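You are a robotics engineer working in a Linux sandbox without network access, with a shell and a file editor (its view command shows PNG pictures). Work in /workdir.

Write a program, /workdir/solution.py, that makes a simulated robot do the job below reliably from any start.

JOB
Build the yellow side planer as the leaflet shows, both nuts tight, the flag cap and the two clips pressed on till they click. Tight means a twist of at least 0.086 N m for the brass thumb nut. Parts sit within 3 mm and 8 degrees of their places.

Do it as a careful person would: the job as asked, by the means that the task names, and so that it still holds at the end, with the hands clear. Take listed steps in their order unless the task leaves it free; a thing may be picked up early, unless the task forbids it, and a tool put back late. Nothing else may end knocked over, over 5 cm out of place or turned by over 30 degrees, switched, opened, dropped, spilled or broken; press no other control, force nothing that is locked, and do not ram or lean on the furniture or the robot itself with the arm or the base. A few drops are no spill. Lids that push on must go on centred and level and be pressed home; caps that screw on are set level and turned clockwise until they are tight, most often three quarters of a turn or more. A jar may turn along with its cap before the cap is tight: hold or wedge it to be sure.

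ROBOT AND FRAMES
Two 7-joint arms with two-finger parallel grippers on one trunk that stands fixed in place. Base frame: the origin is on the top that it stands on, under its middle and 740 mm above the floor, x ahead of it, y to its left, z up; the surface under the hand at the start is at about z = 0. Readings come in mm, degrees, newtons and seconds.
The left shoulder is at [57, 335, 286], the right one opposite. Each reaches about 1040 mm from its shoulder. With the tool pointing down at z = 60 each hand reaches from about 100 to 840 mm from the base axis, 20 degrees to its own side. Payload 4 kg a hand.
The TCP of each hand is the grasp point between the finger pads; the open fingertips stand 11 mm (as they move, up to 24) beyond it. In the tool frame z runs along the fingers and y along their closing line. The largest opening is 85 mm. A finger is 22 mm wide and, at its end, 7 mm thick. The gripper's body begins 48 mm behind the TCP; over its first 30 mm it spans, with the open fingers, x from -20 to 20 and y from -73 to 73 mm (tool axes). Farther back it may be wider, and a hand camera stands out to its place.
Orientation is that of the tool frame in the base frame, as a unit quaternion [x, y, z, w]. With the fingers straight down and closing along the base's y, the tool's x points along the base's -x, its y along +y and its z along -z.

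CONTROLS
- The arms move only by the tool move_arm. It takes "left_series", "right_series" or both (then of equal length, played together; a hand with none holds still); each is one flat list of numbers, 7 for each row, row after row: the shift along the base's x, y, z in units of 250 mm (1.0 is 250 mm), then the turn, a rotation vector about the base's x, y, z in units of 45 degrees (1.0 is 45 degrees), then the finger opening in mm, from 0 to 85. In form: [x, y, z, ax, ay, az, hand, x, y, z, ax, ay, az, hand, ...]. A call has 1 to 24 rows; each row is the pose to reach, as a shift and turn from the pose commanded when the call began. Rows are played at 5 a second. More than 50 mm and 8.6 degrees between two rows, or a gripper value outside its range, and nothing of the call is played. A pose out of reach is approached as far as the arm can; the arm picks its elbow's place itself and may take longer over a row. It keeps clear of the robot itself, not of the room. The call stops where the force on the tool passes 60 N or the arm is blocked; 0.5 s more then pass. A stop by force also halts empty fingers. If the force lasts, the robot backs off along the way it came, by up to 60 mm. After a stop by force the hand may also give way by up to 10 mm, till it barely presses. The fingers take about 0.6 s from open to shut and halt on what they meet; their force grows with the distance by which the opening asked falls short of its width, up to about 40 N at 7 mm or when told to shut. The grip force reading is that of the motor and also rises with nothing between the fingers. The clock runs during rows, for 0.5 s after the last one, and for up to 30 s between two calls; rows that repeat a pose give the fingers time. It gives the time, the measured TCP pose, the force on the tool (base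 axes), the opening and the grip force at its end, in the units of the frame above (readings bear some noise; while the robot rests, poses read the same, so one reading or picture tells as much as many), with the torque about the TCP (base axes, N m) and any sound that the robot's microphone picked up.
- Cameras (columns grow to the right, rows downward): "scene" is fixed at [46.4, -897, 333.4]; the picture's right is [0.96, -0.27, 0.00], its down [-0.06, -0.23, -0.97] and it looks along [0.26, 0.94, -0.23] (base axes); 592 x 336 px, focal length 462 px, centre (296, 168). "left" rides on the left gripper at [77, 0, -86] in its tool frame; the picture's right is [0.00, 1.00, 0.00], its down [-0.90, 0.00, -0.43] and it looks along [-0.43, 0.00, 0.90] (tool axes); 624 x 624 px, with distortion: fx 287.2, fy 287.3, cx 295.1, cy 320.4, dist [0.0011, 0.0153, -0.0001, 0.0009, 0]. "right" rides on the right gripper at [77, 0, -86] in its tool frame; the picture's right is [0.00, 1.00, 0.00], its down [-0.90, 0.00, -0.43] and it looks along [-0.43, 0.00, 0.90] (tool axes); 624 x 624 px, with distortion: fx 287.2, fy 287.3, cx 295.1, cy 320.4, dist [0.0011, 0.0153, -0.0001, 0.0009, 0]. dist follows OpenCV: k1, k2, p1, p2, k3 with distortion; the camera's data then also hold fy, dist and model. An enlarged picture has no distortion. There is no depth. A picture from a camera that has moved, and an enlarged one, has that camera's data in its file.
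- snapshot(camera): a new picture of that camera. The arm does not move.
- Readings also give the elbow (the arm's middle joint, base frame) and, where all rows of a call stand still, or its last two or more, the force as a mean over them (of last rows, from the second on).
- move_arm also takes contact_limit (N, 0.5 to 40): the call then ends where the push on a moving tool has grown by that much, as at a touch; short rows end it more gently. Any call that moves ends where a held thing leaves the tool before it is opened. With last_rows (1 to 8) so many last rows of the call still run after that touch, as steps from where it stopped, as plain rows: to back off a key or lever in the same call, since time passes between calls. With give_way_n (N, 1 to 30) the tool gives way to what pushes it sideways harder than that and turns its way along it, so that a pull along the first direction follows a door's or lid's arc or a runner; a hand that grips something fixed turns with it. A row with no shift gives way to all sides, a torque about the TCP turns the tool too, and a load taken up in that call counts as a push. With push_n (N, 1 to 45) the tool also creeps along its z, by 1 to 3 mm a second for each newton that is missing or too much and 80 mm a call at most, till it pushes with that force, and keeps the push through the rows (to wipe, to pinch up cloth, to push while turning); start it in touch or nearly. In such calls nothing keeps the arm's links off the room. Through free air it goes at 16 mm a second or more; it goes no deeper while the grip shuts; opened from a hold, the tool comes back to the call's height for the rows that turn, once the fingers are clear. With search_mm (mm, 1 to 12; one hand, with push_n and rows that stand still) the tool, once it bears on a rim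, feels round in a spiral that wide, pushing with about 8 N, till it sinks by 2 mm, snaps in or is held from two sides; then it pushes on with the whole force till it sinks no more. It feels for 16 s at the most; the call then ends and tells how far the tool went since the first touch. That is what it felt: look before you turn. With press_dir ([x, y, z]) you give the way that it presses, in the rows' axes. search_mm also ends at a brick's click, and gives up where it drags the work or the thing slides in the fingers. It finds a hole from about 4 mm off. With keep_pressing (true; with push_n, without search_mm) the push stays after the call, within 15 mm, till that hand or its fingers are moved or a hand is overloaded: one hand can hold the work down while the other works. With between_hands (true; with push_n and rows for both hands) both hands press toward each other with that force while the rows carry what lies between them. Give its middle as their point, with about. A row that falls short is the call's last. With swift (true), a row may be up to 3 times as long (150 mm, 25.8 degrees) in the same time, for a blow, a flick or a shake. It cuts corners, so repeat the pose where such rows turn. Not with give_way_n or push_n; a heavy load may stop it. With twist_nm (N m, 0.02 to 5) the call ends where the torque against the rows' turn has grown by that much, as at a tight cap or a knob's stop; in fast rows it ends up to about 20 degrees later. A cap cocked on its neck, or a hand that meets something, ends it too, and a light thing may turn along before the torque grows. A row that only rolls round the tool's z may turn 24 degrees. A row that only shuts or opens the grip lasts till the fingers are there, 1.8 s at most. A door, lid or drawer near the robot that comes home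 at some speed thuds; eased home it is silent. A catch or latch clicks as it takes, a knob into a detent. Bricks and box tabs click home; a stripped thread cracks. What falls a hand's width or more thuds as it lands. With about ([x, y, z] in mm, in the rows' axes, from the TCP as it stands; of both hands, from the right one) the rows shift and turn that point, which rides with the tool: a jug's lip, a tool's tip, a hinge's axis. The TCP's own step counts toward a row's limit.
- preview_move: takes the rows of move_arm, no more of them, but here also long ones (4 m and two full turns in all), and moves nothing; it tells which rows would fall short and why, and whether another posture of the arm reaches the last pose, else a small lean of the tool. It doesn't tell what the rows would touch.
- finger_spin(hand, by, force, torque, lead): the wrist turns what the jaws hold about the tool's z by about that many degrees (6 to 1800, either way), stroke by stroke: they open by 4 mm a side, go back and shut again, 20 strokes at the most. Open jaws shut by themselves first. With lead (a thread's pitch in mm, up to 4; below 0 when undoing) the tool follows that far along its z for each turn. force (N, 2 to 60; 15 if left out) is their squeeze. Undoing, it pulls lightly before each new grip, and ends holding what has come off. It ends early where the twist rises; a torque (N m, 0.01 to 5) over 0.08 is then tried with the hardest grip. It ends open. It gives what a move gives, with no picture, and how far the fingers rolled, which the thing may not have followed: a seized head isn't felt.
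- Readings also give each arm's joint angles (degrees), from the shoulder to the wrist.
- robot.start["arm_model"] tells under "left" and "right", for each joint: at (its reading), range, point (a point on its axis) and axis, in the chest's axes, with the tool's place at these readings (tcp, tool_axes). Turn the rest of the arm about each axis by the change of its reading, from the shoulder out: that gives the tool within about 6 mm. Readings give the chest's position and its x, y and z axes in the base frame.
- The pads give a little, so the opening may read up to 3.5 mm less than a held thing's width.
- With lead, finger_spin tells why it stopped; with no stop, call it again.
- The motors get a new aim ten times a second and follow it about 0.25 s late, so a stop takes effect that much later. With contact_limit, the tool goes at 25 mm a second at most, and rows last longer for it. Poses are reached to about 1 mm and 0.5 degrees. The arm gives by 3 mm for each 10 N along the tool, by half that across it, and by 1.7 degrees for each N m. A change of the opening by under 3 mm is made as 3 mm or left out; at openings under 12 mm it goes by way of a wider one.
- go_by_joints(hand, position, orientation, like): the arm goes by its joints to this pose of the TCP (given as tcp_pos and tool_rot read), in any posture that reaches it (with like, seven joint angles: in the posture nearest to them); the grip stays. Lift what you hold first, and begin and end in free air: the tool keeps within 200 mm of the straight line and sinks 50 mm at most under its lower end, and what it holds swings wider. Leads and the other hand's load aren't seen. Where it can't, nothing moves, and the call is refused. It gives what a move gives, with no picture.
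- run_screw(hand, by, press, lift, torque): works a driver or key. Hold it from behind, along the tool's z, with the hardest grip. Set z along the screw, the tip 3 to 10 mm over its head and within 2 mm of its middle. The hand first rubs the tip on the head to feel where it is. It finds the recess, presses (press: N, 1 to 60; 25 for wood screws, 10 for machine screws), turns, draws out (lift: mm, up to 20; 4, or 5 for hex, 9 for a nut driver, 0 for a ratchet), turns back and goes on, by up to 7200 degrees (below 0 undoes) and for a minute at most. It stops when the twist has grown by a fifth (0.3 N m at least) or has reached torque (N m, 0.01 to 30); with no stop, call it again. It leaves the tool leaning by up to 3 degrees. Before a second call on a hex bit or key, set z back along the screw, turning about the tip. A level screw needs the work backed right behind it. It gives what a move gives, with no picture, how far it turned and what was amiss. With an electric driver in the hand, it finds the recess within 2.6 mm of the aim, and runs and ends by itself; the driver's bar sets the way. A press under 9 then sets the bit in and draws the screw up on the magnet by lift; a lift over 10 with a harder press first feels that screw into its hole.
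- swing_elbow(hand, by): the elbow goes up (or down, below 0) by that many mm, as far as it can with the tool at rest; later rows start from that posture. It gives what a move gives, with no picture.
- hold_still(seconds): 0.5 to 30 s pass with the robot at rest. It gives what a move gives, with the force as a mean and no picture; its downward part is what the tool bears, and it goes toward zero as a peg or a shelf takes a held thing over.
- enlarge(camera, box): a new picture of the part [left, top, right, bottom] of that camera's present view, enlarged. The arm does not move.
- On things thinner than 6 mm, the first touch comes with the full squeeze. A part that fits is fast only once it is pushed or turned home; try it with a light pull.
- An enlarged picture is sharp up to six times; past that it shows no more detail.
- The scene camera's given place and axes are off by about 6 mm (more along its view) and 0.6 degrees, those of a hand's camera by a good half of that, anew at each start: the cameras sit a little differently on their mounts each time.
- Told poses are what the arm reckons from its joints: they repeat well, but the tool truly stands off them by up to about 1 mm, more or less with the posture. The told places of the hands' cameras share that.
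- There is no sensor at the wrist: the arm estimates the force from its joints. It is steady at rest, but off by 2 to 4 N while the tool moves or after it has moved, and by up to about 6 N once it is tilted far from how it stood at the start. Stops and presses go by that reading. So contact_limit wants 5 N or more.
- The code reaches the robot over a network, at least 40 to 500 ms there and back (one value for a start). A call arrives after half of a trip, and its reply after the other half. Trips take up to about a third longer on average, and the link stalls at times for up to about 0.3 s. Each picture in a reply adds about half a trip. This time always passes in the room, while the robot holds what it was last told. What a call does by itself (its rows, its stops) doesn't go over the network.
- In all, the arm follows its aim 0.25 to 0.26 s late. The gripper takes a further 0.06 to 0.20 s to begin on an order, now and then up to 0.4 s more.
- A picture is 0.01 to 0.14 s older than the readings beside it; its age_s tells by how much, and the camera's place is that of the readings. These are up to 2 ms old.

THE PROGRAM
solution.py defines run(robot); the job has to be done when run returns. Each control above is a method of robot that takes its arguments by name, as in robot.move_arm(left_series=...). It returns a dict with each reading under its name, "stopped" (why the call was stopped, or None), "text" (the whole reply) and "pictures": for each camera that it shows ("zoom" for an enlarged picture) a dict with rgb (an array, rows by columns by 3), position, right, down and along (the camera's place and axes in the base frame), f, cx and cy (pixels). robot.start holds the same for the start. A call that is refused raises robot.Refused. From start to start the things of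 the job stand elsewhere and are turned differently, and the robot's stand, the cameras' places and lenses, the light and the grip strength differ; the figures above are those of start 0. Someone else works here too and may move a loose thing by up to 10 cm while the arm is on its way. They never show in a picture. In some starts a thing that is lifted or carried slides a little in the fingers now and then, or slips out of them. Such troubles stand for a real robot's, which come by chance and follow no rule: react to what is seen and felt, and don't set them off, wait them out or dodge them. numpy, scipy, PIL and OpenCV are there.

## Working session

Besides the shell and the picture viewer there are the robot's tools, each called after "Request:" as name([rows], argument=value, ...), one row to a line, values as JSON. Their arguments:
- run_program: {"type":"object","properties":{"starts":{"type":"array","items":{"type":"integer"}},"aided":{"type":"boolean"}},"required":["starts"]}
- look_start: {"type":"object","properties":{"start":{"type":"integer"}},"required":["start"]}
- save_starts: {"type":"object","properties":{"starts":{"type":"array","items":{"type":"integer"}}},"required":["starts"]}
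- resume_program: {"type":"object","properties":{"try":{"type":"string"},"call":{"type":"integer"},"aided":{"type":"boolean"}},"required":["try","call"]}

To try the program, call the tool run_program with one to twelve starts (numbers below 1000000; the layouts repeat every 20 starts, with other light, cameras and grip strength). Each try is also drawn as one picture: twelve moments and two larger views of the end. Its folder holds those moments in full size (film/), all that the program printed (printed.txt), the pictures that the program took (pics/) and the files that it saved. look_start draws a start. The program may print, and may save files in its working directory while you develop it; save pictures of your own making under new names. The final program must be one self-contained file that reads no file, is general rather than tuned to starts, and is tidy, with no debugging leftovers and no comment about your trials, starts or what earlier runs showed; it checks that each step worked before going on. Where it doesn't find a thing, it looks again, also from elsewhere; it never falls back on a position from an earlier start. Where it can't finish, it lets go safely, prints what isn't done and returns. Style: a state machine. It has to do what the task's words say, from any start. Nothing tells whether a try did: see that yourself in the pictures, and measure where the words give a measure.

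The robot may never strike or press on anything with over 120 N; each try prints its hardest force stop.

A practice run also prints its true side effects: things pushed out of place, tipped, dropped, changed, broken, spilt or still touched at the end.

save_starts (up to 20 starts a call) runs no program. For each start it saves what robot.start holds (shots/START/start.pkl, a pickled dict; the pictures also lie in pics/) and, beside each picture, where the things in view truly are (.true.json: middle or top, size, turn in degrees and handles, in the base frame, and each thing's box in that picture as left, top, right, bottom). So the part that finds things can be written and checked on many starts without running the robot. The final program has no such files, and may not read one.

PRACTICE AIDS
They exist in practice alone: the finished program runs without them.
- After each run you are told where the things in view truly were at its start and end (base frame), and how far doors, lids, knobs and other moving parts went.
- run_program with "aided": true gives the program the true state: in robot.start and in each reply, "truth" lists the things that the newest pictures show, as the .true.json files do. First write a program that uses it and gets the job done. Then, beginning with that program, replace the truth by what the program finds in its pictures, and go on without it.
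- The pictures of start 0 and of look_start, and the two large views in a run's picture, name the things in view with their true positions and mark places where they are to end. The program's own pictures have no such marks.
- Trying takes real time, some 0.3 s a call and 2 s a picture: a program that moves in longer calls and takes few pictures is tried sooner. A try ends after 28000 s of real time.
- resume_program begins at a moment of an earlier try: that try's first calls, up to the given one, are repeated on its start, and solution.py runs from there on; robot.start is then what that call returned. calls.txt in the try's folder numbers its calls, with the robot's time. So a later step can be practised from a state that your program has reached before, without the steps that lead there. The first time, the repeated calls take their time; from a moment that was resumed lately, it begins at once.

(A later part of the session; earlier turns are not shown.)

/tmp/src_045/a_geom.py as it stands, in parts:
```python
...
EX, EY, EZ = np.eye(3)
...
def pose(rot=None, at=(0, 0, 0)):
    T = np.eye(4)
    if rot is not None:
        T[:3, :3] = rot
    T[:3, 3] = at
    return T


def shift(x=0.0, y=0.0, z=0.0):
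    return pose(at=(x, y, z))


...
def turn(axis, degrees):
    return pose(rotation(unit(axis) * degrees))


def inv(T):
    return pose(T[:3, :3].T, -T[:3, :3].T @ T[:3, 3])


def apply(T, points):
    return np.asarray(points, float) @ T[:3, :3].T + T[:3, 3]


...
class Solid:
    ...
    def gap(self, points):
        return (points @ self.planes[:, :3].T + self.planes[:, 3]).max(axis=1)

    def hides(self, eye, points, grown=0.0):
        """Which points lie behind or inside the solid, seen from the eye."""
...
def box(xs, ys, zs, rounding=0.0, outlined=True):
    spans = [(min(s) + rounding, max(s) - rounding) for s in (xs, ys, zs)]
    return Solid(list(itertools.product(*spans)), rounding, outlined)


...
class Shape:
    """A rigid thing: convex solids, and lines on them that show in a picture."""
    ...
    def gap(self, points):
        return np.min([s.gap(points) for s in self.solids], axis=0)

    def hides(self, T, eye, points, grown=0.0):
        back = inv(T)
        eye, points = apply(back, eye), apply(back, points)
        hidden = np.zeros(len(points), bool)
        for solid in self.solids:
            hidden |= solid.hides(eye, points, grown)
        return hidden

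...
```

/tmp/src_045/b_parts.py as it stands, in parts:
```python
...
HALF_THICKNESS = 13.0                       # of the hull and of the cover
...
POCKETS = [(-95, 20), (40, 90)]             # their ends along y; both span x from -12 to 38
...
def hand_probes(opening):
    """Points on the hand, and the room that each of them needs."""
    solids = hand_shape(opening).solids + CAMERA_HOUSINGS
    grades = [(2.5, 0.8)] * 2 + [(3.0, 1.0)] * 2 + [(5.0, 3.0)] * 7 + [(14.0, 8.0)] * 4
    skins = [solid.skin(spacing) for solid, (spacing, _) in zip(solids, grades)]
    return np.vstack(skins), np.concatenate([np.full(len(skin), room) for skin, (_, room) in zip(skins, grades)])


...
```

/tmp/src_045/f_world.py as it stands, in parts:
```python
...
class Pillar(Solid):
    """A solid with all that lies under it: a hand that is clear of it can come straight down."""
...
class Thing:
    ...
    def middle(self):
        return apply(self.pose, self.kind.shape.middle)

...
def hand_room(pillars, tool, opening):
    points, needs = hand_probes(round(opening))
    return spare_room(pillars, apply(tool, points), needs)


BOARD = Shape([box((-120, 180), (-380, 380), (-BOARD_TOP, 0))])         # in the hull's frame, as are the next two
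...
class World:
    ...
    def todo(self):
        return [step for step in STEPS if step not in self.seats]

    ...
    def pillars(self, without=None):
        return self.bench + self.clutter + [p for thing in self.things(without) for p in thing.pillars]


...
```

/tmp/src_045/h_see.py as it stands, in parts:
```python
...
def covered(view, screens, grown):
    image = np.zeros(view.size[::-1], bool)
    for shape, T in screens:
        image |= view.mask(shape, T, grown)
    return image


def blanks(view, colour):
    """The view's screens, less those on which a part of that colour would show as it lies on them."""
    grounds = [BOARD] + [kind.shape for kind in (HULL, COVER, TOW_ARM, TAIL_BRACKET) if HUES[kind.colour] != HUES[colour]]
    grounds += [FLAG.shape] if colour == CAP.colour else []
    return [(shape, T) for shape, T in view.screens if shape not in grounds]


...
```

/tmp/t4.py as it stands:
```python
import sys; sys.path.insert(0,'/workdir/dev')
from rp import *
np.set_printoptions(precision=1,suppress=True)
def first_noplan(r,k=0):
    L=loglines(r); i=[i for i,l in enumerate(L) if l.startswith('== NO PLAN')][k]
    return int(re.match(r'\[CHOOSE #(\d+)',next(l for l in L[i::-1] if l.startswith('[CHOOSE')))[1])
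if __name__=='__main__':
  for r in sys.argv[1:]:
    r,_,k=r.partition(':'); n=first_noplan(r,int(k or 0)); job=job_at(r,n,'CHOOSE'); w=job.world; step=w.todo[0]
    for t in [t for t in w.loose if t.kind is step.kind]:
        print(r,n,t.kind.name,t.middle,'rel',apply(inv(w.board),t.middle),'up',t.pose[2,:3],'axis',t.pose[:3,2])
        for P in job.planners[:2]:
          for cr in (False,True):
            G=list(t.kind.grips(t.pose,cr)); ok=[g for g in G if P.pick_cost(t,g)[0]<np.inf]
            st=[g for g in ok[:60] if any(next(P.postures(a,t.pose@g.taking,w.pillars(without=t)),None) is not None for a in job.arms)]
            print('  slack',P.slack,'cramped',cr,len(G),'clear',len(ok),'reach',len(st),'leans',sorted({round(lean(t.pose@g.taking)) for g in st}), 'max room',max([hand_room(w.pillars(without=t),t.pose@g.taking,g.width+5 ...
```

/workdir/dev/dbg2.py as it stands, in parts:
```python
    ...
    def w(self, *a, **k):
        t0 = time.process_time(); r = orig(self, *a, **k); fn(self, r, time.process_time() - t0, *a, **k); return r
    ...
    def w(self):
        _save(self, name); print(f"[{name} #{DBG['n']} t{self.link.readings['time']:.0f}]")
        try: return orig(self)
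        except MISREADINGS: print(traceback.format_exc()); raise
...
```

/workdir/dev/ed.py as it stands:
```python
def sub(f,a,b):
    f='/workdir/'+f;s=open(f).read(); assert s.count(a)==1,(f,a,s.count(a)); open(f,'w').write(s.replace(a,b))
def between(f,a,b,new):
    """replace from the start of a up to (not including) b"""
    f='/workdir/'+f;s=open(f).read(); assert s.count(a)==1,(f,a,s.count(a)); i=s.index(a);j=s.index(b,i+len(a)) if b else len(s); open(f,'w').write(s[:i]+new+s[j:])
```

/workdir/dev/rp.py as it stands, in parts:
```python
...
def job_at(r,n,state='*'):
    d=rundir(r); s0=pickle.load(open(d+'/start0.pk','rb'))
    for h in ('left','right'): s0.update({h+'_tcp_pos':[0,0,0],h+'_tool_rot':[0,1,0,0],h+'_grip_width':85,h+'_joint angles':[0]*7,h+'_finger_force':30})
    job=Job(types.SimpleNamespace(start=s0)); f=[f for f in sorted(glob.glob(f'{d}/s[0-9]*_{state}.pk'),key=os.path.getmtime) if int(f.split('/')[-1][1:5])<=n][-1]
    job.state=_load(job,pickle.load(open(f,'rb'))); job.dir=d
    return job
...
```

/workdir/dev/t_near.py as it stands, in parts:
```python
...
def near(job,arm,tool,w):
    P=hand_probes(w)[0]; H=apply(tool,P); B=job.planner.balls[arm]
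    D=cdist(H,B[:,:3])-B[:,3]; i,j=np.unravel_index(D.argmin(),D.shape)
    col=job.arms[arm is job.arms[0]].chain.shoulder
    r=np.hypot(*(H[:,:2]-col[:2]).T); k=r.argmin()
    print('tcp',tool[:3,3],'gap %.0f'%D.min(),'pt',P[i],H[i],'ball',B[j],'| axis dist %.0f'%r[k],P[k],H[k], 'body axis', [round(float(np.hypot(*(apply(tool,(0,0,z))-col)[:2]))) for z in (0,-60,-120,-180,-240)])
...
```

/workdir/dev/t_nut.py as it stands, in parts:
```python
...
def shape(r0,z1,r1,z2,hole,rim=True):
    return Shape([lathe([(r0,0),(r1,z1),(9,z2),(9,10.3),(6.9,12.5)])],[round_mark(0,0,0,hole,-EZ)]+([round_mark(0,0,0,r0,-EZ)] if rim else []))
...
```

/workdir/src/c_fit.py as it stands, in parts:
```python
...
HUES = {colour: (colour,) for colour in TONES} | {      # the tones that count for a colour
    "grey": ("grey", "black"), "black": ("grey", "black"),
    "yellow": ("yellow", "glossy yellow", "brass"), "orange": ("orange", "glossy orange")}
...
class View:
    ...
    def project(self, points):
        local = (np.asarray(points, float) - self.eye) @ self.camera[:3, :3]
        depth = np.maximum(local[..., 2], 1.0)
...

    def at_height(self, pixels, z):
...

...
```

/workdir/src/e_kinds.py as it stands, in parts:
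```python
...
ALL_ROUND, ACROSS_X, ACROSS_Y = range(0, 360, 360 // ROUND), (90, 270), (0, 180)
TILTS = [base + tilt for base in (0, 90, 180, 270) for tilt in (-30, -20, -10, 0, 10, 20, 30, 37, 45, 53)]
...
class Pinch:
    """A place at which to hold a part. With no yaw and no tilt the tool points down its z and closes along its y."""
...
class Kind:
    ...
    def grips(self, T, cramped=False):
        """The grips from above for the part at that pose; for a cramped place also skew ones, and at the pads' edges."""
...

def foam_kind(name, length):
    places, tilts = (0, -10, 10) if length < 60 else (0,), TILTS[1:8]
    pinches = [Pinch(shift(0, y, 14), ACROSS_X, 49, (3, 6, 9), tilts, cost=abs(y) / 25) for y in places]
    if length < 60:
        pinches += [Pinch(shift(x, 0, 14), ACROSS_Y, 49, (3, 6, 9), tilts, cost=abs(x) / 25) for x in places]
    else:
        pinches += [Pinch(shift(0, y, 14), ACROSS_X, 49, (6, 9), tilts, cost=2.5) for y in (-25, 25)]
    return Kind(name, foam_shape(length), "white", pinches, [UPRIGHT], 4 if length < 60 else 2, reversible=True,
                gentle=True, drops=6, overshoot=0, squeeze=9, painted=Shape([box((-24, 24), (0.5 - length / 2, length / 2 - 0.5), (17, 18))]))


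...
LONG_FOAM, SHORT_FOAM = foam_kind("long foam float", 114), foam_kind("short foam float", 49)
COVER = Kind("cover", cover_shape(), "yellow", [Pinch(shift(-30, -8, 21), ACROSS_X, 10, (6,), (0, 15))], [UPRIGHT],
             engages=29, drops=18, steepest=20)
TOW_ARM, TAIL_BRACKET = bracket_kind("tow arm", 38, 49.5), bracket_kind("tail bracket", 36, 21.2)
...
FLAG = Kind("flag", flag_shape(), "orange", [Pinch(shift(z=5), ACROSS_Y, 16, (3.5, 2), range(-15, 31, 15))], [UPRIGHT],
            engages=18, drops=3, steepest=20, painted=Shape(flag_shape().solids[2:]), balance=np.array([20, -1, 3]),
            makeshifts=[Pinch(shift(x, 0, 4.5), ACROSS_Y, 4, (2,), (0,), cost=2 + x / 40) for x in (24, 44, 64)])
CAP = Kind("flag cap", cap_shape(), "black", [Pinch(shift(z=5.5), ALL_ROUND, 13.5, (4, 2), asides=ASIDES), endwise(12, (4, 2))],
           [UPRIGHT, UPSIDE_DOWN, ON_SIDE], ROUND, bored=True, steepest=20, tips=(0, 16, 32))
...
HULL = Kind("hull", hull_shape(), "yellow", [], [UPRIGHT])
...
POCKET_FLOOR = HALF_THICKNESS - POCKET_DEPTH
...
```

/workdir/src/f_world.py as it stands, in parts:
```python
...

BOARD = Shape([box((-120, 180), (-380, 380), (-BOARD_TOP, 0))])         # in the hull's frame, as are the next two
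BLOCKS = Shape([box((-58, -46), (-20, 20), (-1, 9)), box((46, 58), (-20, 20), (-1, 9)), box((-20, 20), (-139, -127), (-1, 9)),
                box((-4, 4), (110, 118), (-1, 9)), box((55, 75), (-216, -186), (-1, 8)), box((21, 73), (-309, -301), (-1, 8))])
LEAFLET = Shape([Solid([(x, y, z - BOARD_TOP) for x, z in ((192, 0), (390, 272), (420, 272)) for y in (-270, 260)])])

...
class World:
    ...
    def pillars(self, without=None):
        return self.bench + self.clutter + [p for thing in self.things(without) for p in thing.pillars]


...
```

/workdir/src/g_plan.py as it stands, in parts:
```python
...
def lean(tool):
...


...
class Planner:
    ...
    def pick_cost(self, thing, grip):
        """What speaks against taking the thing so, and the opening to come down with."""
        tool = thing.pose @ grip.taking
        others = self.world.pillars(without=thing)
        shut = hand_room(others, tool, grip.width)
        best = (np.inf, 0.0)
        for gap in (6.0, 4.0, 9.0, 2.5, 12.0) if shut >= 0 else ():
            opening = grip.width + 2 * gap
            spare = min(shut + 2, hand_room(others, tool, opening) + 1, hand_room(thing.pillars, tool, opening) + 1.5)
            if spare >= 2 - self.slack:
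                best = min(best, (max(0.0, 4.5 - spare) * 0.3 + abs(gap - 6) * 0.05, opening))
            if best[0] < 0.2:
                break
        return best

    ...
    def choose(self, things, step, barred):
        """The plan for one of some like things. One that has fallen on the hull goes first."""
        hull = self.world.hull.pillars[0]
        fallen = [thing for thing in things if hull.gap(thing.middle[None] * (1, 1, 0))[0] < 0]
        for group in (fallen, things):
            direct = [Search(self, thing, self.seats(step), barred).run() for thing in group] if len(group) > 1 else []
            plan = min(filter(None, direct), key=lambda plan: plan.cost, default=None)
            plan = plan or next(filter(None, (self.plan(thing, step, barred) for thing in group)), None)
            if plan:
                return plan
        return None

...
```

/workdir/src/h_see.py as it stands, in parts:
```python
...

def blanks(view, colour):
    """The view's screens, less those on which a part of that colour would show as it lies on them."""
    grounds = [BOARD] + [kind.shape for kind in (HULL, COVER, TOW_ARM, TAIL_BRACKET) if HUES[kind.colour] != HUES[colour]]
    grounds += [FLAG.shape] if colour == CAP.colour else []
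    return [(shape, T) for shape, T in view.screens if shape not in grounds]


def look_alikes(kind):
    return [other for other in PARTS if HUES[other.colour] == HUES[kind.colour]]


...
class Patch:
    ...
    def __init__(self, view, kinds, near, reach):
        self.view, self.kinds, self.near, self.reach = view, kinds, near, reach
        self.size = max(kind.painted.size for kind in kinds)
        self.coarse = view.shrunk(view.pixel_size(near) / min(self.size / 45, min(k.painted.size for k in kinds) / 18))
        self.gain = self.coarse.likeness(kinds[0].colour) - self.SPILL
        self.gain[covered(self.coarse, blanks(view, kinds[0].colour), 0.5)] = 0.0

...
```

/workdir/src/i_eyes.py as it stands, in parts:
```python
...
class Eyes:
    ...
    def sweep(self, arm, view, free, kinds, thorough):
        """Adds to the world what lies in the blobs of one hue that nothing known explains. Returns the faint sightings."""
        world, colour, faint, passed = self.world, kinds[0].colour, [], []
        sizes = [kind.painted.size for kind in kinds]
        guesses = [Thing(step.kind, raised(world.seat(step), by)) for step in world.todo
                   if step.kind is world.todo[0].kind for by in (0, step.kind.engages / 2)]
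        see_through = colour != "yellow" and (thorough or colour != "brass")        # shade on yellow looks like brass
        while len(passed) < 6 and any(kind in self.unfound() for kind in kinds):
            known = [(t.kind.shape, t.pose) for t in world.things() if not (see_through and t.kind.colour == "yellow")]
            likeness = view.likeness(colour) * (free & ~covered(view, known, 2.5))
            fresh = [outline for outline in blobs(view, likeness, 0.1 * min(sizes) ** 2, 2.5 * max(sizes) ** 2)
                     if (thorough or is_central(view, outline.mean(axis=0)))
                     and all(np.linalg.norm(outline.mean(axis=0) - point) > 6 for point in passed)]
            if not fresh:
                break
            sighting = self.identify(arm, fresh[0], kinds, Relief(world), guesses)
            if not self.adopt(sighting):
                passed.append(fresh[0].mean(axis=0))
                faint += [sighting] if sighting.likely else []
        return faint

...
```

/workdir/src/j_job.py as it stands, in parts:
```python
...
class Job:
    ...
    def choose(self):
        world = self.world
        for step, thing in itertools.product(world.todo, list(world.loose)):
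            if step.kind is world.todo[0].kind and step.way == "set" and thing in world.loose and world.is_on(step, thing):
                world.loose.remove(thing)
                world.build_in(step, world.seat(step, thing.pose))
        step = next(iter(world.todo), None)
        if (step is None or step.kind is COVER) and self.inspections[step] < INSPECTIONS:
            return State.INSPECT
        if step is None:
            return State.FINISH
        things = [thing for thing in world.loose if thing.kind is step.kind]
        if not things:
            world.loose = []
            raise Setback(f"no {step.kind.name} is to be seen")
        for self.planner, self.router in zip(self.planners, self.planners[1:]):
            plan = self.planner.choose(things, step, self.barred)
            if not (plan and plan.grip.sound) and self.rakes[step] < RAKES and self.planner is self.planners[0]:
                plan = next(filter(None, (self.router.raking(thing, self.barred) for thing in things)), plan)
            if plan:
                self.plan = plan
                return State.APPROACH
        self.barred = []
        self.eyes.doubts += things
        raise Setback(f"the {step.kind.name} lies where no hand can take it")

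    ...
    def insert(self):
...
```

```bash
cd /workdir; cat > /tmp/t5.py <<'E'
import sys; sys.path.insert(0,'/tmp'); sys.path.insert(0,'/workdir/dev')
from t4 import *
for r in sys.argv[1:]:
    n=first_noplan(r); job=job_at(r,n,'CHOOSE'); w=job.world; step=w.todo[0]
    t=[t for t in w.loose if t.kind is step.kind][0]
    G=list(t.kind.grips(t.pose,True)); P=w.pillars(without=t)
    rooms=np.array([min(hand_room(P,t.pose@g.taking,g.width),hand_room(P,t.pose@g.taking,g.width+5)) for g in G])
    print(r,[ (x.kind.name,apply(inv(w.board),x.middle)) for x in w.loose])
    for k in np.argsort(-rooms)[:6]:
        g=G[k]; T=t.pose@g.taking; pts,needs=hand_probes(round(g.width+5)); W=apply(T,pts)
        best=min(((p.gap(W)-needs).min(),i) for i,p in enumerate(P)); p=P[best[1]]; j=np.argmin(p.gap(W)-needs)
        print(round(rooms[k],2),'w',g.width,'cost',round(g.cost,1),'lean',round(lean(T)),'rel tool',apply(inv(w.board),T[:3,3]),'y',(inv(w.board)@T)[:3,1],'limit pillar',best[1],apply(inv(w.board),p.low),apply(inv(w.board),p.high),'probe',pts[j],needs[j],apply(inv(w.board),W[j]))
E
python3 /tmp/t5.py 048_start230 048_start234; sed -n 1,22p src/c_fit.py; grep -n "class Solid" -A45 src/a_geom.py
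```

```text
048_start230 [('red clip', array([-71.1, -65.5,   7.5])), ('thumb nut', array([-55.4, -96.9,   6.3])), ('flag', array([  46. , -252.5,   11.8])), ('blue clip', array([-131.7, -372.1,  -10.5])), ('flag cap', array([-148.4, -271. ,  -12. ]))]
-0.14 w 17.5 cost 0.9 lean 10 rel tool [-63.9 -95.5  27.4] y [-0.2 -1.  -0. ] limit pillar 33 [-83.  -77.6 -78.5] [-54.9 -47.4  14.7] probe [ -7.5 -25.   11.1] 1.0 [-65.3 -69.9  15.2]
-0.2 w 17.5 cost 0.9 lean 0 rel tool [-60.3 -96.1  28.6] y [0.2 1.  0. ] limit pillar 9 [ -46.9 -124.   -78. ] [ 47.5 125.8  13. ] probe [-11.   16.5  18.8] 0.8 [-46.8 -81.5   9.9]
-0.2 w 17.5 cost 0.6 lean 0 rel tool [-60.3 -96.1  26.6] y [0.2 1.  0. ] limit pillar 9 [ -46.9 -124.   -78. ] [ 47.5 125.8  13. ] probe [-11.   16.5  18.8] 0.8 [-46.8 -81.5   7.9]
-0.34 w 17.5 cost 0.9 lean 0 rel tool [-60.3 -96.1  28.6] y [-0.2 -1.  -0. ] limit pillar 18 [ -46.9 -124.   -78. ] [ 47.5 125.8  26.6] probe [ 11.  -17.5  12.3] 0.8 [-46.6 -80.6  16.3]
-0.34 w 17.5 cost 0.6 lean 0 rel tool [-60.3 -96.1  26.6] y [-0.2 -1.  -0. ] limit pillar 18 [ -46.9 -124.   -78. ] [ 47.5 125.8  26.6] probe [ 11.  -17.5  12.3] 0.8 [-46.6 -80.6  14.3]
-0.6 w 17.5 cost 1.2 lean 10 rel tool [-59.4 -96.2  29.7] y [-0.2 -1.  -0. ] limit pillar 18 [ -46.9 -124.   -78. ] [ 47.5 125.8  26.6] probe [ 11.  -17.5   2.6] 0.8 [-46.3 -80.6  25.3]
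048_start234 [('thumb nut', array([ 55.2, -31.7,   6.2])), ('flag', array([  46.6, -253.6,   11.9])), ('red clip', array([-142.5, -168.3,  -10.5])), ('blue clip', array([-145.4, -330.6,  -10.5])), ('flag cap', array([-172.5, -159.3,  -12. ]))]
-0.64 w 17.5 cost 1.2 lean 10 rel tool [ 65.7 -36.8  26.9] y [0.4 0.9 0. ] limit pillar 9 [ -45.2 -124.1  -78. ] [ 46.1 126.5  13. ] probe [ 11.  -16.5  18.8] 0.8 [ 45.8 -45.5  10.3]
-0.95 w 17.5 cost 1.0 lean 10 rel tool [ 65.4 -36.7  24.9] y [0.4 0.9 0. ] limit pillar 9 [ -45.2 -124.1  -78. ] [ 46.1 126.5  13. ] probe [ 11.  -16.5  18.8] 0.8 [ 45.5 -45.4   8.3]
-1.02 w 17.5 cost 2.2 lean 21 rel tool [ 60.  -38.1  28.6] y [ 0.1 -0.9 -0.3] limit pillar 0 [-120.1 -380.   -78. ] [180.1 380.    0. ] probe [-6.9 17.5 23.7] 0.8 [ 58.8 -47.5  -0.1]
-1.02 w 17.5 cost 2.2 lean 21 rel tool [ 60.  -38.1  28.6] y [-0.1  0.9  0.3] limit pillar 0 [-120.1 -380.   -78. ] [180.1 380.    0. ] probe [  6.9 -17.5  23.7] 0.8 [ 58.8 -47.5  -0.1]
-1.02 w 17.5 cost 2.2 lean 21 rel tool [ 61.5 -36.6  28.6] y [ 0.4 -0.9 -0.3] limit pillar 0 [-120.1 -380.   -78. ] [180.1 380.    0. ] probe [-6.9 17.5 23.7] 0.8 [ 62.7 -46.1  -0.1]
-1.02 w 17.5 cost 2.2 lean 21 rel tool [ 61.5 -36.6  28.6] y [-0.4  0.9  0.3] limit pillar 18 [ -45.2 -124.1  -78. ] [ 46.1 126.5  26.6] probe [11.  17.5  7.4] 0.8 [ 45.3 -22.2  25.1]


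# ---------------------------------------------------------------- pictures, and fitting shapes to them

TONES = {       # logarithms of brightness, red over green and blue over green, against the board's wood; and their spreads
    "wood": ((-0.1, 0.01, 0.0), (0.25, 0.04, 0.05)),
    "rim": ((-0.3, -0.15, 0.1), (0.3, 0.09, 0.05)),
    "mat": ((-0.45, -0.32, 0.2), (0.3, 0.04, 0.04)),
    "teal": ((-0.7, -0.62, 0.47), (0.4, 0.1, 0.09)),
    "white": ((0.35, -0.15, 0.27), (0.2, 0.04, 0.04)),
    "grey": ((-0.35, -0.17, 0.3), (0.22, 0.05, 0.05)),
    "black": ((-1.05, -0.13, 0.27), (0.3, 0.06, 0.07)),
    "yellow": ((-0.3, 0.01, -1.18), (0.25, 0.05, 0.18)),
    "glossy yellow": ((-0.1, 0.0, -0.83), (0.18, 0.035, 0.14)),
    "brass": ((-0.3, 0.08, -0.58), (0.45, 0.12, 0.17)),
    "orange": ((-0.42, 0.63, -0.5), (0.25, 0.08, 0.1)),
    "glossy orange": ((-0.2, 0.54, -0.2), (0.2, 0.05, 0.08)),
    "red": ((-0.65, 0.82, 0.2), (0.45, 0.28, 0.1)),
    "blue": ((-0.45, -0.46, 0.72), (0.45, 0.16, 0.15))}
HUES = {colour: (colour,) for colour in TONES} | {      # the tones that count for a colour
    "grey": ("grey", "black"), "black": ("grey", "black"),
    "yellow": ("yellow", "glossy yellow", "brass"), "orange": ("orange", "glossy orange")}
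107:class Solid:
108-    """The convex hull of some corners, grown by a rounding radius."""
109-
110-    def __init__(self, corners, rounding=0.0, outlined=True):
111-        self.corners = np.asarray(corners, float)
112-        self.rounding = rounding
113-        self.outlined = outlined
114-        self.planes = np.unique(np.round(ConvexHull(self.corners).equations, 4), axis=0)
115-        self.planes[:, 3] -= rounding
116-
117-    def gap(self, points):
118-        return (points @ self.planes[:, :3].T + self.planes[:, 3]).max(axis=1)
119-
120-    def hides(self, eye, points, grown=0.0):
121-        """Which points lie behind or inside the solid, seen from the eye."""
122-        start = self.planes[:, :3] @ eye + self.planes[:, 3] - grown
123-        slope = (points - eye) @ self.planes[:, :3].T
124-        slope = np.where(np.abs(slope) < 1e-9, 1e-9, slope)
125-        cut = -start / slope
126-        enter = np.where(slope < 0, cut, 0.0).max(axis=1)
127-        leave = np.where(slope > 0, cut, 1.0).min(axis=1)
128-        return enter < np.minimum(leave, 1.0)
129-
130-    def skin(self, spacing):
131-        """Points spread over the surface."""
132-        hull = ConvexHull(self.corners)
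133-        points = []
134-        for (a, b, c), plane in zip(self.corners[hull.simplices], hull.equations):
135-            n = int(max(np.linalg.norm(b - a), np.linalg.norm(c - a), np.linalg.norm(c - b)) / spacing * 1.5) + 1
136-            i, j = np.triu_indices(n + 1)
137-            points.append(a + np.outer(i / n, b - a) + np.outer(1 - j / n, c - a) + plane[:3] * self.rounding)
138-        points = np.vstack(points)
139-        return points[np.unique(np.round(points / spacing), axis=0, return_index=True)[1]]
140-
141-
142-def box(xs, ys, zs, rounding=0.0, outlined=True):
143-    spans = [(min(s) + rounding, max(s) - rounding) for s in (xs, ys, zs)]
144-    return Solid(list(itertools.product(*spans)), rounding, outlined)
145-
146-
147-def ring(x, y, z, radius, count=36):
148-    a = np.arange(count) * 2 * np.pi / count
149-    return np.c_[x + radius * np.cos(a), y + radius * np.sin(a), np.full(count, float(z))]
150-
151-
152-def lathe(profile, x=0.0, y=0.0, count=36, outlined=True):
```

```bash
cd /workdir; grep -n "== \|^[A-Z_]*: \|DROP\|INJ" runs/048_start232/log.txt | cut -c1-170 | head -50; grep -n "def sees" -A14 src/c_fit.py; grep -n "def mask" -A16 src/c_fit.py; grep -n "^class Shape" -A45 src/a_geom.py
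```

```text
45:== slug[331.3 290.1  27. ] up[-0. -0.  1.] l c0.2 lean 0/0 w15/27 g0.0   11s
60:TEST: let go of the slug after 0 rows at [340. 276.  76.]
105:== slug[165.7 184.4  27. ] up[0. 0. 1.] r c0.4 lean 0/0 w15/27 g0.0   9s
120:TEST: let go of the slug after 0 rows at [180. 168.  56.]
142:== slug[164.9 183.1  27. ] up[ 0. -0.  1.] r c0.4 lean 0/0 w15/27 g0.0   10s
170:== slug[166.8 219.4  27. ] up[0. 0. 1.] r c0.7 lean 10/10 w15/27 g0.0   9s
185:TEST: let go of the slug after 1 rows at [192. 188.  56.]
207:== slug[166.6 229.9  25.4] up[-1. -0. -0.] l c5.6 lean 53/37 w15/27 g0.6   9s
236:== slug[144.7 290.4   9. ] up[0. 0. 1.] l c5.2 lean 45/45 w15/23 g1.0 VIA [400.5 -84.8  18. ] up[0. 0. 1.]  49s
237:== RAKE left c9.6 lean 40 by [ -0. -90.] 3s
301:== slug[129.3 217.5   9. ] up[ 0. -0.  1.] r c2.8 lean 20/20 w15/27 g0.6   4s
316:TEST: let go of the slug after 2 rows at [167. 223.  77.]
336:== slug[320.3 273.8  25.4] up[-1. -0. -0.] l c6.7 lean 41/37 w15/23 g2.0 VIA [399.3 -82.7  19.8] up[-0.3  0.   1. ] skew 27s
337:== RAKE left c1.0 lean 10 by [-25.   43.3] 4s
368:== slug[298.1 308.6  25.4] up[-1. -0. -0.] l c0.4 lean 10/10 w15/27 g0.0 VIA [405.1 -92.5  25.4] up[-1.  0.  0.]  27s
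393:== slug[400.6 -84.8  25.5] up[-1.  0.  0.] r c5.5 lean 53/37 w15/27 g0.6   24s
423:RELEASE: the slug is caught above its seat; it is taken anew
425:== slug[255.4 -29.1  32.5] up[ 0.1 -0.   1. ] l c0.4 lean 5/0 w15/27 g0.0   1s
436:== NO PLAN slug 263s
437:== RAKE None 37s
438:== NO PLAN slug 284s
439:CHOOSE: the slug lies where no hand can take it
482:== NO PLAN slug 253s
483:== RAKE None 39s
484:== NO PLAN slug 273s
485:CHOOSE: the slug lies where no hand can take it
526:== NO PLAN slug 268s
527:== RAKE None 35s
528:== NO PLAN slug 298s
529:CHOOSE: the slug lies where no hand can take it
569:== NO PLAN slug 278s
570:== RAKE None 39s
571:== NO PLAN slug 302s
572:CHOOSE: the slug lies where no hand can take it
616:== NO PLAN slug 274s
617:== RAKE None 39s
618:== NO PLAN slug 302s
619:CHOOSE: the slug lies where no hand can take it
664:== NO PLAN slug 268s
665:== RAKE None 38s
666:== NO PLAN slug 300s
667:CHOOSE: the slug lies where no hand can take it
710:== NO PLAN slug 280s
711:== RAKE None 41s
712:== NO PLAN slug 310s
713:CHOOSE: the slug lies where no hand can take it
751:== NO PLAN slug 273s
752:== RAKE None 40s
753:== NO PLAN slug 310s
754:CHOOSE: the slug lies where no hand can take it
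91:    def sees(self, points):
92-        pixels = self.project(points)[0]
93-        seen = np.all((pixels >= 2) & (pixels <= self.size - 3), axis=1)
94-        for shape, T in self.screens:
95-            seen &= ~shape.hides(T, self.eye, points, 0.5)
96-        return seen
97-
98-    def outlines(self, shape, T):
99-        """For each solid: its outline's corners in the shape's frame, their pixels, and the rounding in pixels."""
100-        for solid in shape.solids:
101-            pixels, depth = self.project(apply(T, solid.corners))
102-            order = cv2.convexHull(pixels.astype(np.float32), returnPoints=False)[:, 0]
103-            yield solid, solid.corners[order], pixels[order], solid.rounding * self.f / depth.mean()
104-
105-    def mask(self, shape, T, grown=0.0):
105:    def mask(self, shape, T, grown=0.0):
106-        """The pixels that the shape covers. What lies behind the camera, or all but touches it, is cut off."""
107-        image = np.zeros(self.size[::-1], np.uint8)
108-        for solid in shape.solids:
109-            corners = apply(T, solid.corners)
110-            ahead = (corners - self.eye) @ self.camera[:3, 2] - 10
111-            front = ahead > 0
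112-            if front.any():
113-                share = ahead[front, None] / (ahead[front, None] - ahead[~front])
114-                cuts = corners[front, None] + share[..., None] * (corners[~front] - corners[front, None])
115-                pixels, depth = self.project(np.vstack([corners[front], cuts.reshape(-1, 3)]))
116-                polygon = cv2.convexHull(np.round(pixels * 8).astype(np.int32))
117-                cv2.fillConvexPoly(image, polygon, 1, shift=3)
118-                width = int(min(2 * (solid.rounding + grown) * self.f / depth[:front.sum()].mean(), 200))
119-                if width > 1:
120-                    cv2.polylines(image, [polygon], True, 1, width, shift=3)
121-        return image.astype(bool)
174:class Shape:
175-    """A rigid thing: convex solids, and lines on them that show in a picture."""
176-
177-    def __init__(self, solids, marks=()):
178-        self.solids = list(solids)
179-        self.marks = np.vstack(marks) if len(marks) else np.zeros((0, 9))
180-        self._skins = {}
181-
182-    def skin(self, spacing=2.5):
183-        if spacing not in self._skins:
184-            self._skins[spacing] = np.vstack([s.skin(spacing) for s in self.solids])
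185-        return self._skins[spacing]
186-
187-    @functools.cached_property
188-    def middle(self):
189-        return (self.skin().min(axis=0) + self.skin().max(axis=0)) / 2
190-
191-    @functools.cached_property
192-    def top(self):
193-        return float(self.skin()[:, 2].max())
194-
195-    @functools.cached_property
196-    def size(self):
197-        return float(np.ptp(self.skin(), axis=0).max())
198-
199-    def gap(self, points):
200-        return np.min([s.gap(points) for s in self.solids], axis=0)
201-
202-    def hides(self, T, eye, points, grown=0.0):
203-        back = inv(T)
204-        eye, points = apply(back, eye), apply(back, points)
205-        hidden = np.zeros(len(points), bool)
206-        for solid in self.solids:
207-            hidden |= solid.hides(eye, points, grown)
208-        return hidden
209-
210-    def squashed(self, across, width):
211-        """The shape as it looks when it is pinched to that width along a direction."""
212-        scale = np.eye(3) - np.outer(across, across) * (1 - width / np.ptp(self.skin() @ across))
213-        return Shape([Solid(s.corners @ scale, s.rounding, s.outlined) for s in self.solids],
214-                     [np.c_[self.marks[:, :3] @ scale, self.marks[:, 3:]]])
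215-
216-    def lowest(self, T):
217-        return min(apply(T, s.corners)[:, 2].min() - s.rounding for s in self.solids)
```

```bash
cd /workdir; sed -n 393,482p runs/048_start232/log.txt | cut -c1-200
```

```text
== slug[400.6 -84.8  25.5] up[-1.  0.  0.] r c5.5 lean 53/37 w15/27 g0.6   24s
[APPROACH #338 t1160]
  #339 t1186 move_a1 r  p[ 254.  -559.   525.4] F[ 1.3 -1.   0.6] M[0.17, 0.23, -0.01] w26.8 g0.1  
  #340 t1187 move_a4 l  p[399.9 -83.8 216.6] F[ 0.1 -1.4 -0.6] M[0.2, -0.02, 0.11] w23.6 g0.1  
  #341 t1191 go_by_ l  p[341.6 431.6 525. ] F[ 0.5 -0.3  0.8] M[0.12, -0.04, 0.18] w23.6 g0.1 dq[ 3.2 -0.3  2.5  0.   0.6  0.1 -0.5] 
  #342 t1198 go_by_ r  p[391.3 -68.6 216.7] F[1.6 0.7 0.6] M[0.22, 0.12, -0.25] w26.8 g0.1 dq[-0.2 -0.5 -0.4 -0.1  0.2  0.2  0.1] 
  #343 t1200 move_a5 r  p[391.1 -68.2  98.7] F[ 2.6 -0.2  2.1] M[0.28, 0.41, -0.25] w26.8 g0.1  
   confirm#344 slug[400.5 -84.   25.4] up[-1. -0. -0.] s0.72 f0.69 v1.00 w1.88 d[-0.1  0.8 -0.1 -0.1 -0.  -0. ]
[GRASP #344 t1200]
  #345 t1202 move_a1 r  p[391.2 -68.   89.2] F[3.7 0.  1. ] M[0.38, 0.42, -0.28] w26.8 g0.0  
  #346 t1204 move_a9 r {'contact_limit': 10.0} p[391.2 -68.   43.7] F[4.  2.4 1.5] M[-0.01, 0.44, -0.51] w26.8 g0.1  
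   feel#346 free d[ 0.1 -0.4  0.   0.   0.1 -0.1] F[4.  2.4 1.5]
  #347 t1206 move_a1 r  p[391.3 -67.9  44. ] F[4.  2.6 1.7] M[0.0, 0.44, -0.48] w14.8 g45.0  
  #348 t1207 move_a4 r  p[391.7 -67.8  69.1] F[2.  2.  1.2] M[0.0, 0.35, -0.38] w14.8 g44.2  
   inhand#349 d[-0.2 -0.   0.3 -0.1  1.1  0.1] s0.86 n106 w14.8 0.1s
[CARRY #349 t1207]
  #350 t1213 move_a24 r  p[301.4 -75.4  96. ] F[ 2.   0.  -0.8] M[0.0, 0.14, -0.07] w14.8 g44.5  
  #351 t1217 move_a16 r  p[266.4 -24.3  75.8] F[ 2.6 -1.7 -0.3] M[0.08, 0.06, -0.14] w14.8 g44.3  
[INSERT #351 t1217]
   base#352 d[ 0.5  1.  -0.5  0.1 -0.2 -0.2] s0.92/0.92 n525
   inhand#353 d[-0.2  0.1  0.2 -0.   0.6  0. ] s0.86 n106 w14.8 0.1s
  #354 t1220 move_a3 r  p[267.6 -23.8  63.6] F[ 3.3 -1.9 -0.3] M[0.12, 0.18, -0.1] w14.8 g44.6  
  #355 t1222 move_a3 r {'contact_limit': 8.0} p[268.  -23.4  57.4] F[ 2.8 -2.1  4. ] M[0.17, -0.01, 0.06] w14.8 g45.0  
   feel#355 free d[ 0.3  0.3  1.2 -0.  -0.   0.1] F[ 2.8 -2.1  4. ]
   inhand#356 d[ 0.  -0.   0.  -0.1 -0.6  0.1] s0.79 n61 w14.8 0.8s
   lower#356 ok h7.1 e6
[RELEASE #356 t1222]
  #357 t1224 move_a1 r  p[268.2 -22.9  57.2] F[ 2.7 -0.3  4.6] M[0.19, 0.0, 0.06] w23.2 g0.2  
  #358 t1225 move_a3 r  p[268.  -23.7 101.2] F[ 2.2 -1.3  0. ] M[-0.03, 0.01, -0.18] w23.6 g0.0  
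   seat#359 BAD slug d[ 4.3 -0.8  2.1  0.   5.2  0. ] s0.84/0.55 n104
RELEASE: the slug is caught above its seat; it is taken anew
[CHOOSE #359 t1225]
== slug[255.4 -29.1  32.5] up[ 0.1 -0.   1. ] l c0.4 lean 5/0 w15/27 g0.0   1s
[APPROACH #359 t1225]
  #360 t1229 move_a3 r  p[268.  -23.9 217.1] F[ 3.2 -1.7  0.3] M[0.02, 0.09, -0.11] w23.6 g0.1  
  #361 t1234 go_by_ r  p[ 253.7 -559.2  525.5] F[ 1.  -0.2 -0.6] M[0.14, 0.11, -0.09] w23.6 g0.0 dq[ 4.1 -0.1  3.1 -0.3  0.7  0.3 -1. ] 
  #362 t1238 go_by_ l  p[256.7 -29.3 215.4] F[ 0.7 -1.   1.7] M[0.21, -0.1, 0.19] w23.6 g0.1 dq[-1.4 -0.1 -2.2  0.1  1.1 -0.2 -1.4] 
  #363 t1240 move_a5 l  p[257.4 -28.8 114.1] F[-0.7 -1.9  1.7] M[0.28, -0.23, 0.13] w27.6 g0.0  
  #365 t1242 move_a4 l  p[192.1 -29.1 130. ] F[ 0.1 -0.6 -0.1] M[0.1, -0.03, 0.1] w27.6 g0.0  
  #367 t1244 move_a3 l  p[257.9 -29.6 114.4] F[-0.8  0.8  0.8] M[-0.23, -0.22, 0.22] w27.6 g0.0  
   single slug[251.4 -30.1  32.8] up[ 0.1 -0.   1. ] s0.84 f0.50 v1.00 w1.60 -> pair 7.7s
   confirm#367 slug[248.9 -30.   28.6] up[ 0. -0.  1.] s0.85 f0.51 v0.86 w1.71 d[-5.9 -0.8 -3.9  0.2 -3.8  0.3]
[CHOOSE #367 t1244]
== NO PLAN slug 263s
== RAKE None 37s
== NO PLAN slug 284s
CHOOSE: the slug lies where no hand can take it
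[RECOVER #367 t1244]
[SURVEY #367 t1244]
  #368 t1276 move_a3 l  p[258.1 -29.  216.7] F[0.1 0.  0.9] M[0.01, 0.01, 0.21] w27.6 g0.1  
  #369 t1286 go_by_ l  p[284.6 149.7 395. ] F[ 0.6 -1.2 -1.3] M[0.27, 0.07, 0.01] w27.6 g0.1 dq[-2.4  0.1 -2.1 -0.3 -0.2  0.3  0. ] 
  #370 t1288 move_a2 l  p[284.7 149.7 395. ] F[ 0.6 -1.1 -1.4] M[0.24, 0.04, 0.0] w85.2 g0.1  
   base#371 d[-0.3 -2.   0.8 -0.  -0.1  0.2] s0.90/0.90 n647
   id#373 thumb nut[329.4 -23.3  37.4] up[-0.9  0.   0.3] s0.25 f0.48 v1.00 w0.88 UNSURE 0.8s
   id#374 thumb nut[368.4 112.6  40.2] up[-1.   0.   0.1] s0.06 f0.06 v1.00 w0.14 UNSURE 0.7s
   id#375 tow arm[ 408.1 -175.7   47.4] up[-0.  0.  1.] s0.87 f0.71 v1.00 w1.95 1.6s
   id#376 slug[ 43.  266.2   9. ] up[0. 0. 1.] s0.61 f0.64 v1.00 w1.71 1.3s
   id#377 tow arm[679.1 322.2   7.4] up[-1.  -0.  -0.1] s0.16 f0.73 v1.00 w0.78 UNSURE 1.7s
  #378 t1306 go_by_ l  p[343.4 431.9 524.4] F[-0.5 -2.3  0.4] M[0.38, -0.2, 0.22] w85.2 g0.0 dq[ 3.8  0.1  2.8 -0.3  0.7  0.3 -0.7] 
  #379 t1314 go_by_ r  p[ 284.8 -279.6  395.4] F[ 1.5 -2.2 -0.3] M[0.28, 0.13, 0.09] w23.6 g0.0 dq[-1.4  0.3 -0.9 -0.4 -0.4  0.2  0.7] 
  #380 t1316 move_a2 r  p[ 284.8 -279.6  395.3] F[ 1.4 -2.1 -0.2] M[0.29, 0.13, 0.09] w85.2 g0.1  
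   id#382 thumb nut[ 105.5 -170.8    6.3] up[ 0. -0.  1.] s0.71 f0.69 v1.00 w1.71 0.4s
  #383 t1326 go_by_ r  p[ 254.  -559.4  525.3] F[0.8 0.8 1.5] M[-0.05, 0.07, -0.01] w85.2 g0.0 dq[ 4.2  0.   3.2 -0.3  0.7  0.3 -0.9] 
  #384 t1335 go_by_ l  p[400.3 329.9 394.9] F[ 0.3 -0.3  0. ] M[0.13, 0.11, 0.16] w85.2 g0.1 dq[-0.6  0.5 -1.6 -0.2  0.7  0.2 -0.7] 
   id#386 tail brack[691.9 457.3  14.9] up[-0. -0.  1.] s0.35 f0.87 v1.00 w0.98 UNSURE 2.2s
   id#387 tow arm[683.7 304.1   7.4] up[-1.  -0.  -0.1] s0.13 f0.91 v1.00 w0.98 UNSURE 1.8s
  #388 t1350 go_by_ l  p[342.5 431.5 525.3] F[ 1.  -0.7 -0.2] M[0.2, 0.05, 0.11] w85.2 g0.0 dq[ 0.  -0.1  0.  -0.2  0.   0.1  0.3] 
  #389 t1359 go_by_ r  p[ 399.8 -450.3  395.7] F[ 0.3 -0.4  0.1] M[-0.08, -0.04, 0.04] w85.2 g0.0 dq[-0.1  0.  -0.3 -0.4  0.2  0.4 -0.2] 
   id#391 tow arm[ 666.6 -285.3    7.3] up[ 1.   0.  -0.1] s0.23 f0.94 v0.82 w0.95 UNSURE 1.8s
  #392 t1370 go_by_ r  p[ 253.8 -558.8  525.4] F[ 1.7 -0.8  1.4] M[0.19, 0.18, -0.08] w85.2 g0.1 dq[ 2.1 -0.2  1.7 -0.1  0.1  0.1 -0.3] 
  #393 t1378 go_by_ l  p[369.9  -0.6 251.1] F[3.  0.7 0.3] M[0.0, 0.48, 0.16] w85.2 g0.0 dq[-2.1  0.1 -3.1 -0.2  1.4  0.3 -1.5] 
  #395 t1386 go_by_ l  p[342.6 431.5 524.8] F[ 1.1 -1.3 -0.1] M[0.3, 0.07, 0.21] w85.2 g0.1 dq[ 1.6 -0.1  1.4 -0.1  0.1  0.1 -0.3] 
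  #396 t1394 go_by_ r  p[ 369.9 -149.7  251.7] F[ 2.6 -0.8  0.3] M[0.12, 0.24, 0.03] w85.2 g0.1 dq[-3.9  0.2 -4.8 -0.4  1.1  0.5 -1.3] 
  #398 t1403 go_by_ r  p[ 254.5 -559.5  525.3] F[1.  0.9 0.9] M[-0.02, 0.07, -0.07] w85.2 g0.0 dq[ 2.5 -0.1  1.7 -0.2  0.6  0.1 -0.8] 
  #399 t1411 go_by_ l  p[330.1  59.8 351.3] F[3.  1.2 1.1] M[-0.02, 0.42, 0.26] w85.2 g0.1 dq[-2.9  0.2 -3.6 -0.4  0.6  0.4 -0.4] 
   id#401 slug[ 41.1 266.8   9. ] up[-0.  0.  1.] s0.59 f0.55 v1.00 w1.51 1.3s
   id#402 slug[ 95.6 216.8  25.7] up[-1. -0. -0.] s0.36 f0.31 v1.00 w0.73 UNSURE 2.8s
   id#403 tow arm[665.8 275.4   7.3] up[-1.   0.  -0.1] s0.43 f0.75 v0.27 w1.05 UNSURE 1.8s
  #404 t1426 go_by_ l  p[342.8 431.6 525.3] F[ 1.2 -1.2 -1.4] M[0.23, -0.05, 0.25] w85.2 g0.1 dq[ 4.  -0.1  3.3 -0.2  0.4  0.2 -0.6] 
  #405 t1433 go_by_ r  p[ 330.2 -190.1  351.5] F[ 1.7 -0.2  0.4] M[-0.02, 0.05, 0.06] w85.2 g0.0 dq[-16.6   0.5 -16.1  -0.9  -0.3   0.4   0.6] 
  #407 t1440 go_by_ r  p[ 254.1 -558.9  525.3] F[ 0.4 -0.4 -1. ] M[0.15, 0.05, -0.14] w85.2 g0.0 dq[ 0.9  0.   0.7 -0.3  0.   0.3 -0.2] 
  #408 t1446 go_by_ l  p[330.1 329.6 300.5] F[0.4 0.1 1.7] M[0.01, 0.04, 0.2] w85.2 g0.0 dq[ 0.2  0.   0.1 -0.1 -0.   0.2  0.1] 
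   id#410 slug[ 43.5 267.7   9. ] up[0. 0. 1.] s0.71 f0.53 v1.00 w1.64 1.3s
  #411 t1454 go_by_ l  p[342.9 431.8 525. ] F[ 1.3 -1.1  1.6] M[0.24, 0.18, 0.14] w85.2 g0.1 dq[ 0.6  0.   0.4 -0.3  0.1  0.2 -0.3] 
  #412 t1460 go_by_ r  p[ 329.8 -420.   301.9] F[ 1.2 -0.5  0.4] M[0.13, 0.02, 0.09] w85.2 g0.1 dq[-7.  -0.  -6.9 -0.5 -0.1  0.4  0.3] 
   id#414 tail brack[ 690.9 -577.    14.9] up[-0. -0.  1.] s0.26 f0.62 v1.00 w0.77 UNSURE 2.0s
   id#415 tail brack[ 697.3 -526.     7.2] up[ 1.   0.  -0.2] s0.34 f0.59 v1.00 w0.75 UNSURE 1.8s
   surveyed; missing {} clutter 1
[CHOOSE #415 t1460]
== NO PLAN slug 253s
```

```bash
cd /workdir; cp -r src /tmp/src_048; cat > /tmp/e1.py <<'E'
import sys; sys.path.insert(0,'/workdir/dev')
from ed import *
# A
between('src/e_kinds.py','def foam_kind','    return Kind(name, foam_shape','''def foam_kind(name, length):
    insets, tilts = (6, 9), TILTS[1:8]
    if length < 60:
        pinches = [Pinch(turn(EZ, yaw) @ shift(0, y, 14), ACROSS_X, 49, insets, tilts, cost=abs(y) / 25) for yaw in (0, 90) for y in (0, -10, 10)]
    else:
        pinches = [Pinch(shift(0, y, 14), ACROSS_X, 49, insets, tilts, cost=abs(y) / 10) for y in (0, -25, 25)]
''')
# B
sub('src/f_world.py','''LEAFLET = Shape(''','''HOLLOW_HULL = Shape([box((-45, -12), (-125, 106), (0, HALF_THICKNESS)), box((38, 45), (-125, 125), (0, HALF_THICKNESS))]
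                    + [box((-12, 38), ends, (0, HALF_THICKNESS)) for ends in ((-125, -95), (20, 40), (90, 123))]
                    + [box((-12, 38), ends, (0, POCKET_FLOOR)) for ends in POCKETS] + HULL.shape.solids[1:])
LEAFLET = Shape(''')
sub('src/f_world.py','# in the hull\'s frame, as are the next two','# in the hull\'s frame, as are the next three')
sub('src/f_world.py','''        return self.bench + self.clutter + [p for thing in self.things(without) for p in thing.pillars]
''','''        """What a hand has to keep clear of. The hull's pockets count as open only for a thing that has fallen on it."""
        things, hollow = self.things(without), []
        if without and self.has_fallen_on_hull(without):
            things, hollow = things[1:], [Pillar(apply(self.hull.pose, solid.corners)) for solid in HOLLOW_HULL.solids]
        return self.bench + self.clutter + hollow + [p for thing in things for p in thing.pillars]

    def has_fallen_on_hull(self, thing):
        return self.hull.pillars[0].gap(thing.middle[None] * (1, 1, 0))[0] < 0
''')
sub('src/g_plan.py','''        hull = self.world.hull.pillars[0]
        fallen = [thing for thing in things if hull.gap(thing.middle[None] * (1, 1, 0))[0] < 0]
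        for group in (fallen, things):''','''        for group in (list(filter(self.world.has_fallen_on_hull, things)), things):''')
# C
between('src/h_see.py','def blanks','def look_alikes','''def blanks(view, colour, near):
    """The view's screens, less those on which a part of that colour would show as it lies on them, near that point."""
    grounds = [BOARD] + [kind.shape for kind in (HULL, COVER, TOW_ARM, TAIL_BRACKET) if HUES[kind.colour] != HUES[colour]]
    grounds += [FLAG.shape] if colour == CAP.colour else []
    floats = [kind.shape for kind in (LONG_FOAM, SHORT_FOAM) if kind.colour != colour]
    beyond = view.at_height(view.project(near[None])[0], 0)
    return [(shape, T) for shape, T in view.screens
            if shape not in grounds and not (shape in floats and shape.hides(T, view.eye, beyond, -2)[0])]


''')
sub('src/h_see.py','blanks(view, kinds[0].colour)','blanks(view, kinds[0].colour, near)')
sub('src/i_eyes.py','''        while len(passed) < 6''','''        floats = [(t.kind.painted, t.pose) for t in world.things() if thorough and t.kind.colour == "white" != colour]
        float_tops = cv2.erode(np.uint8(covered(view, floats, 0)), np.ones((5, 5))) > 0
        while len(passed) < 6''')
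sub('src/i_eyes.py','(free & ~covered(view, known, 2.5))','(free & (float_tops | ~covered(view, known, 2.5)))')
# D
sub('src/g_plan.py','if shut >= 0 else ():','if shut >= min(0, 1 - self.slack) else ():')
sub('src/j_job.py','zip(self.planners, self.planners[1:]):','zip(self.planners, self.planners[1:] + self.planners[-1:]):')
E
python3 /tmp/e1.py; python3 dev/build.py; grep -n "def at_height" -A8 src/c_fit.py; grep -n "== NO PLAN\|^CHOOSE\|^[A-Z_]*: " runs/048_start226/log.txt | head -8; grep -n "free = \|screens" src/i_eyes.py
```

```text
2633 lines
83:    def at_height(self, pixels, z):
84-        flat = (np.asarray(pixels, float) - self.centre) / self.f
85-        rays = np.concatenate([flat, np.ones_like(flat[..., :1])], axis=-1) @ self.camera[:3, :3].T
86-        return self.eye + rays * ((z - self.eye[2]) / np.minimum(rays[..., 2], -1e-3))[..., None]
87-
88-    def pixel_size(self, point):
89-        return float(self.project(point)[1] / self.f)
90-
91-    def sees(self, points):
67:TEST: let go of the slug after 6 rows at [379. -23.  76.]
157:TEST: let go of the slug after 4 rows at [291.  27.  56.]
209:TEST: let go of the slug after 1 rows at [283.  42.  55.]
313:TEST: let go of the slug after 6 rows at [350.  97.  76.]
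407:CHOOSE: no slug is to be seen
466:CHOOSE: no slug is to be seen
518:CHOOSE: no slug is to be seen
579:CHOOSE: no slug is to be seen
89:        view.screens += [(self.trunk, np.eye(4))] + self.world.screens(without)
128:            view = View(seen.picture, seen.tool @ mount, seen.screens)
150:            view.screens += [(self.trunk, np.eye(4)), (LEAFLET, world.board)]
151:            free = view.mask(WORK_AREA, np.eye(4)) & ~covered(view, view.screens, 6)
188:        teal = cv2.GaussianBlur(view.colours["teal"], (0, 0), 2) * ~covered(view, view.screens, 0)
249:            view = View(arm.lens, tool @ arm.mount, [(hand_shape(round(arm.width, 1)), tool)] + self.world.screens(thing))
278:    def base(self, arm, screens=()):
280:        hull = self.locate(arm, screens)
284:    def locate(self, arm, screens=()):
291:            view.screens += [(t.kind.shape, t.pose) for t in world.things(thing) if t is not world.hull] + list(screens)
296:            view.screens.append((BLOCKS, world.board if T is thing.pose else raised(T, BOARD_TOP - T[2, 3])))
```

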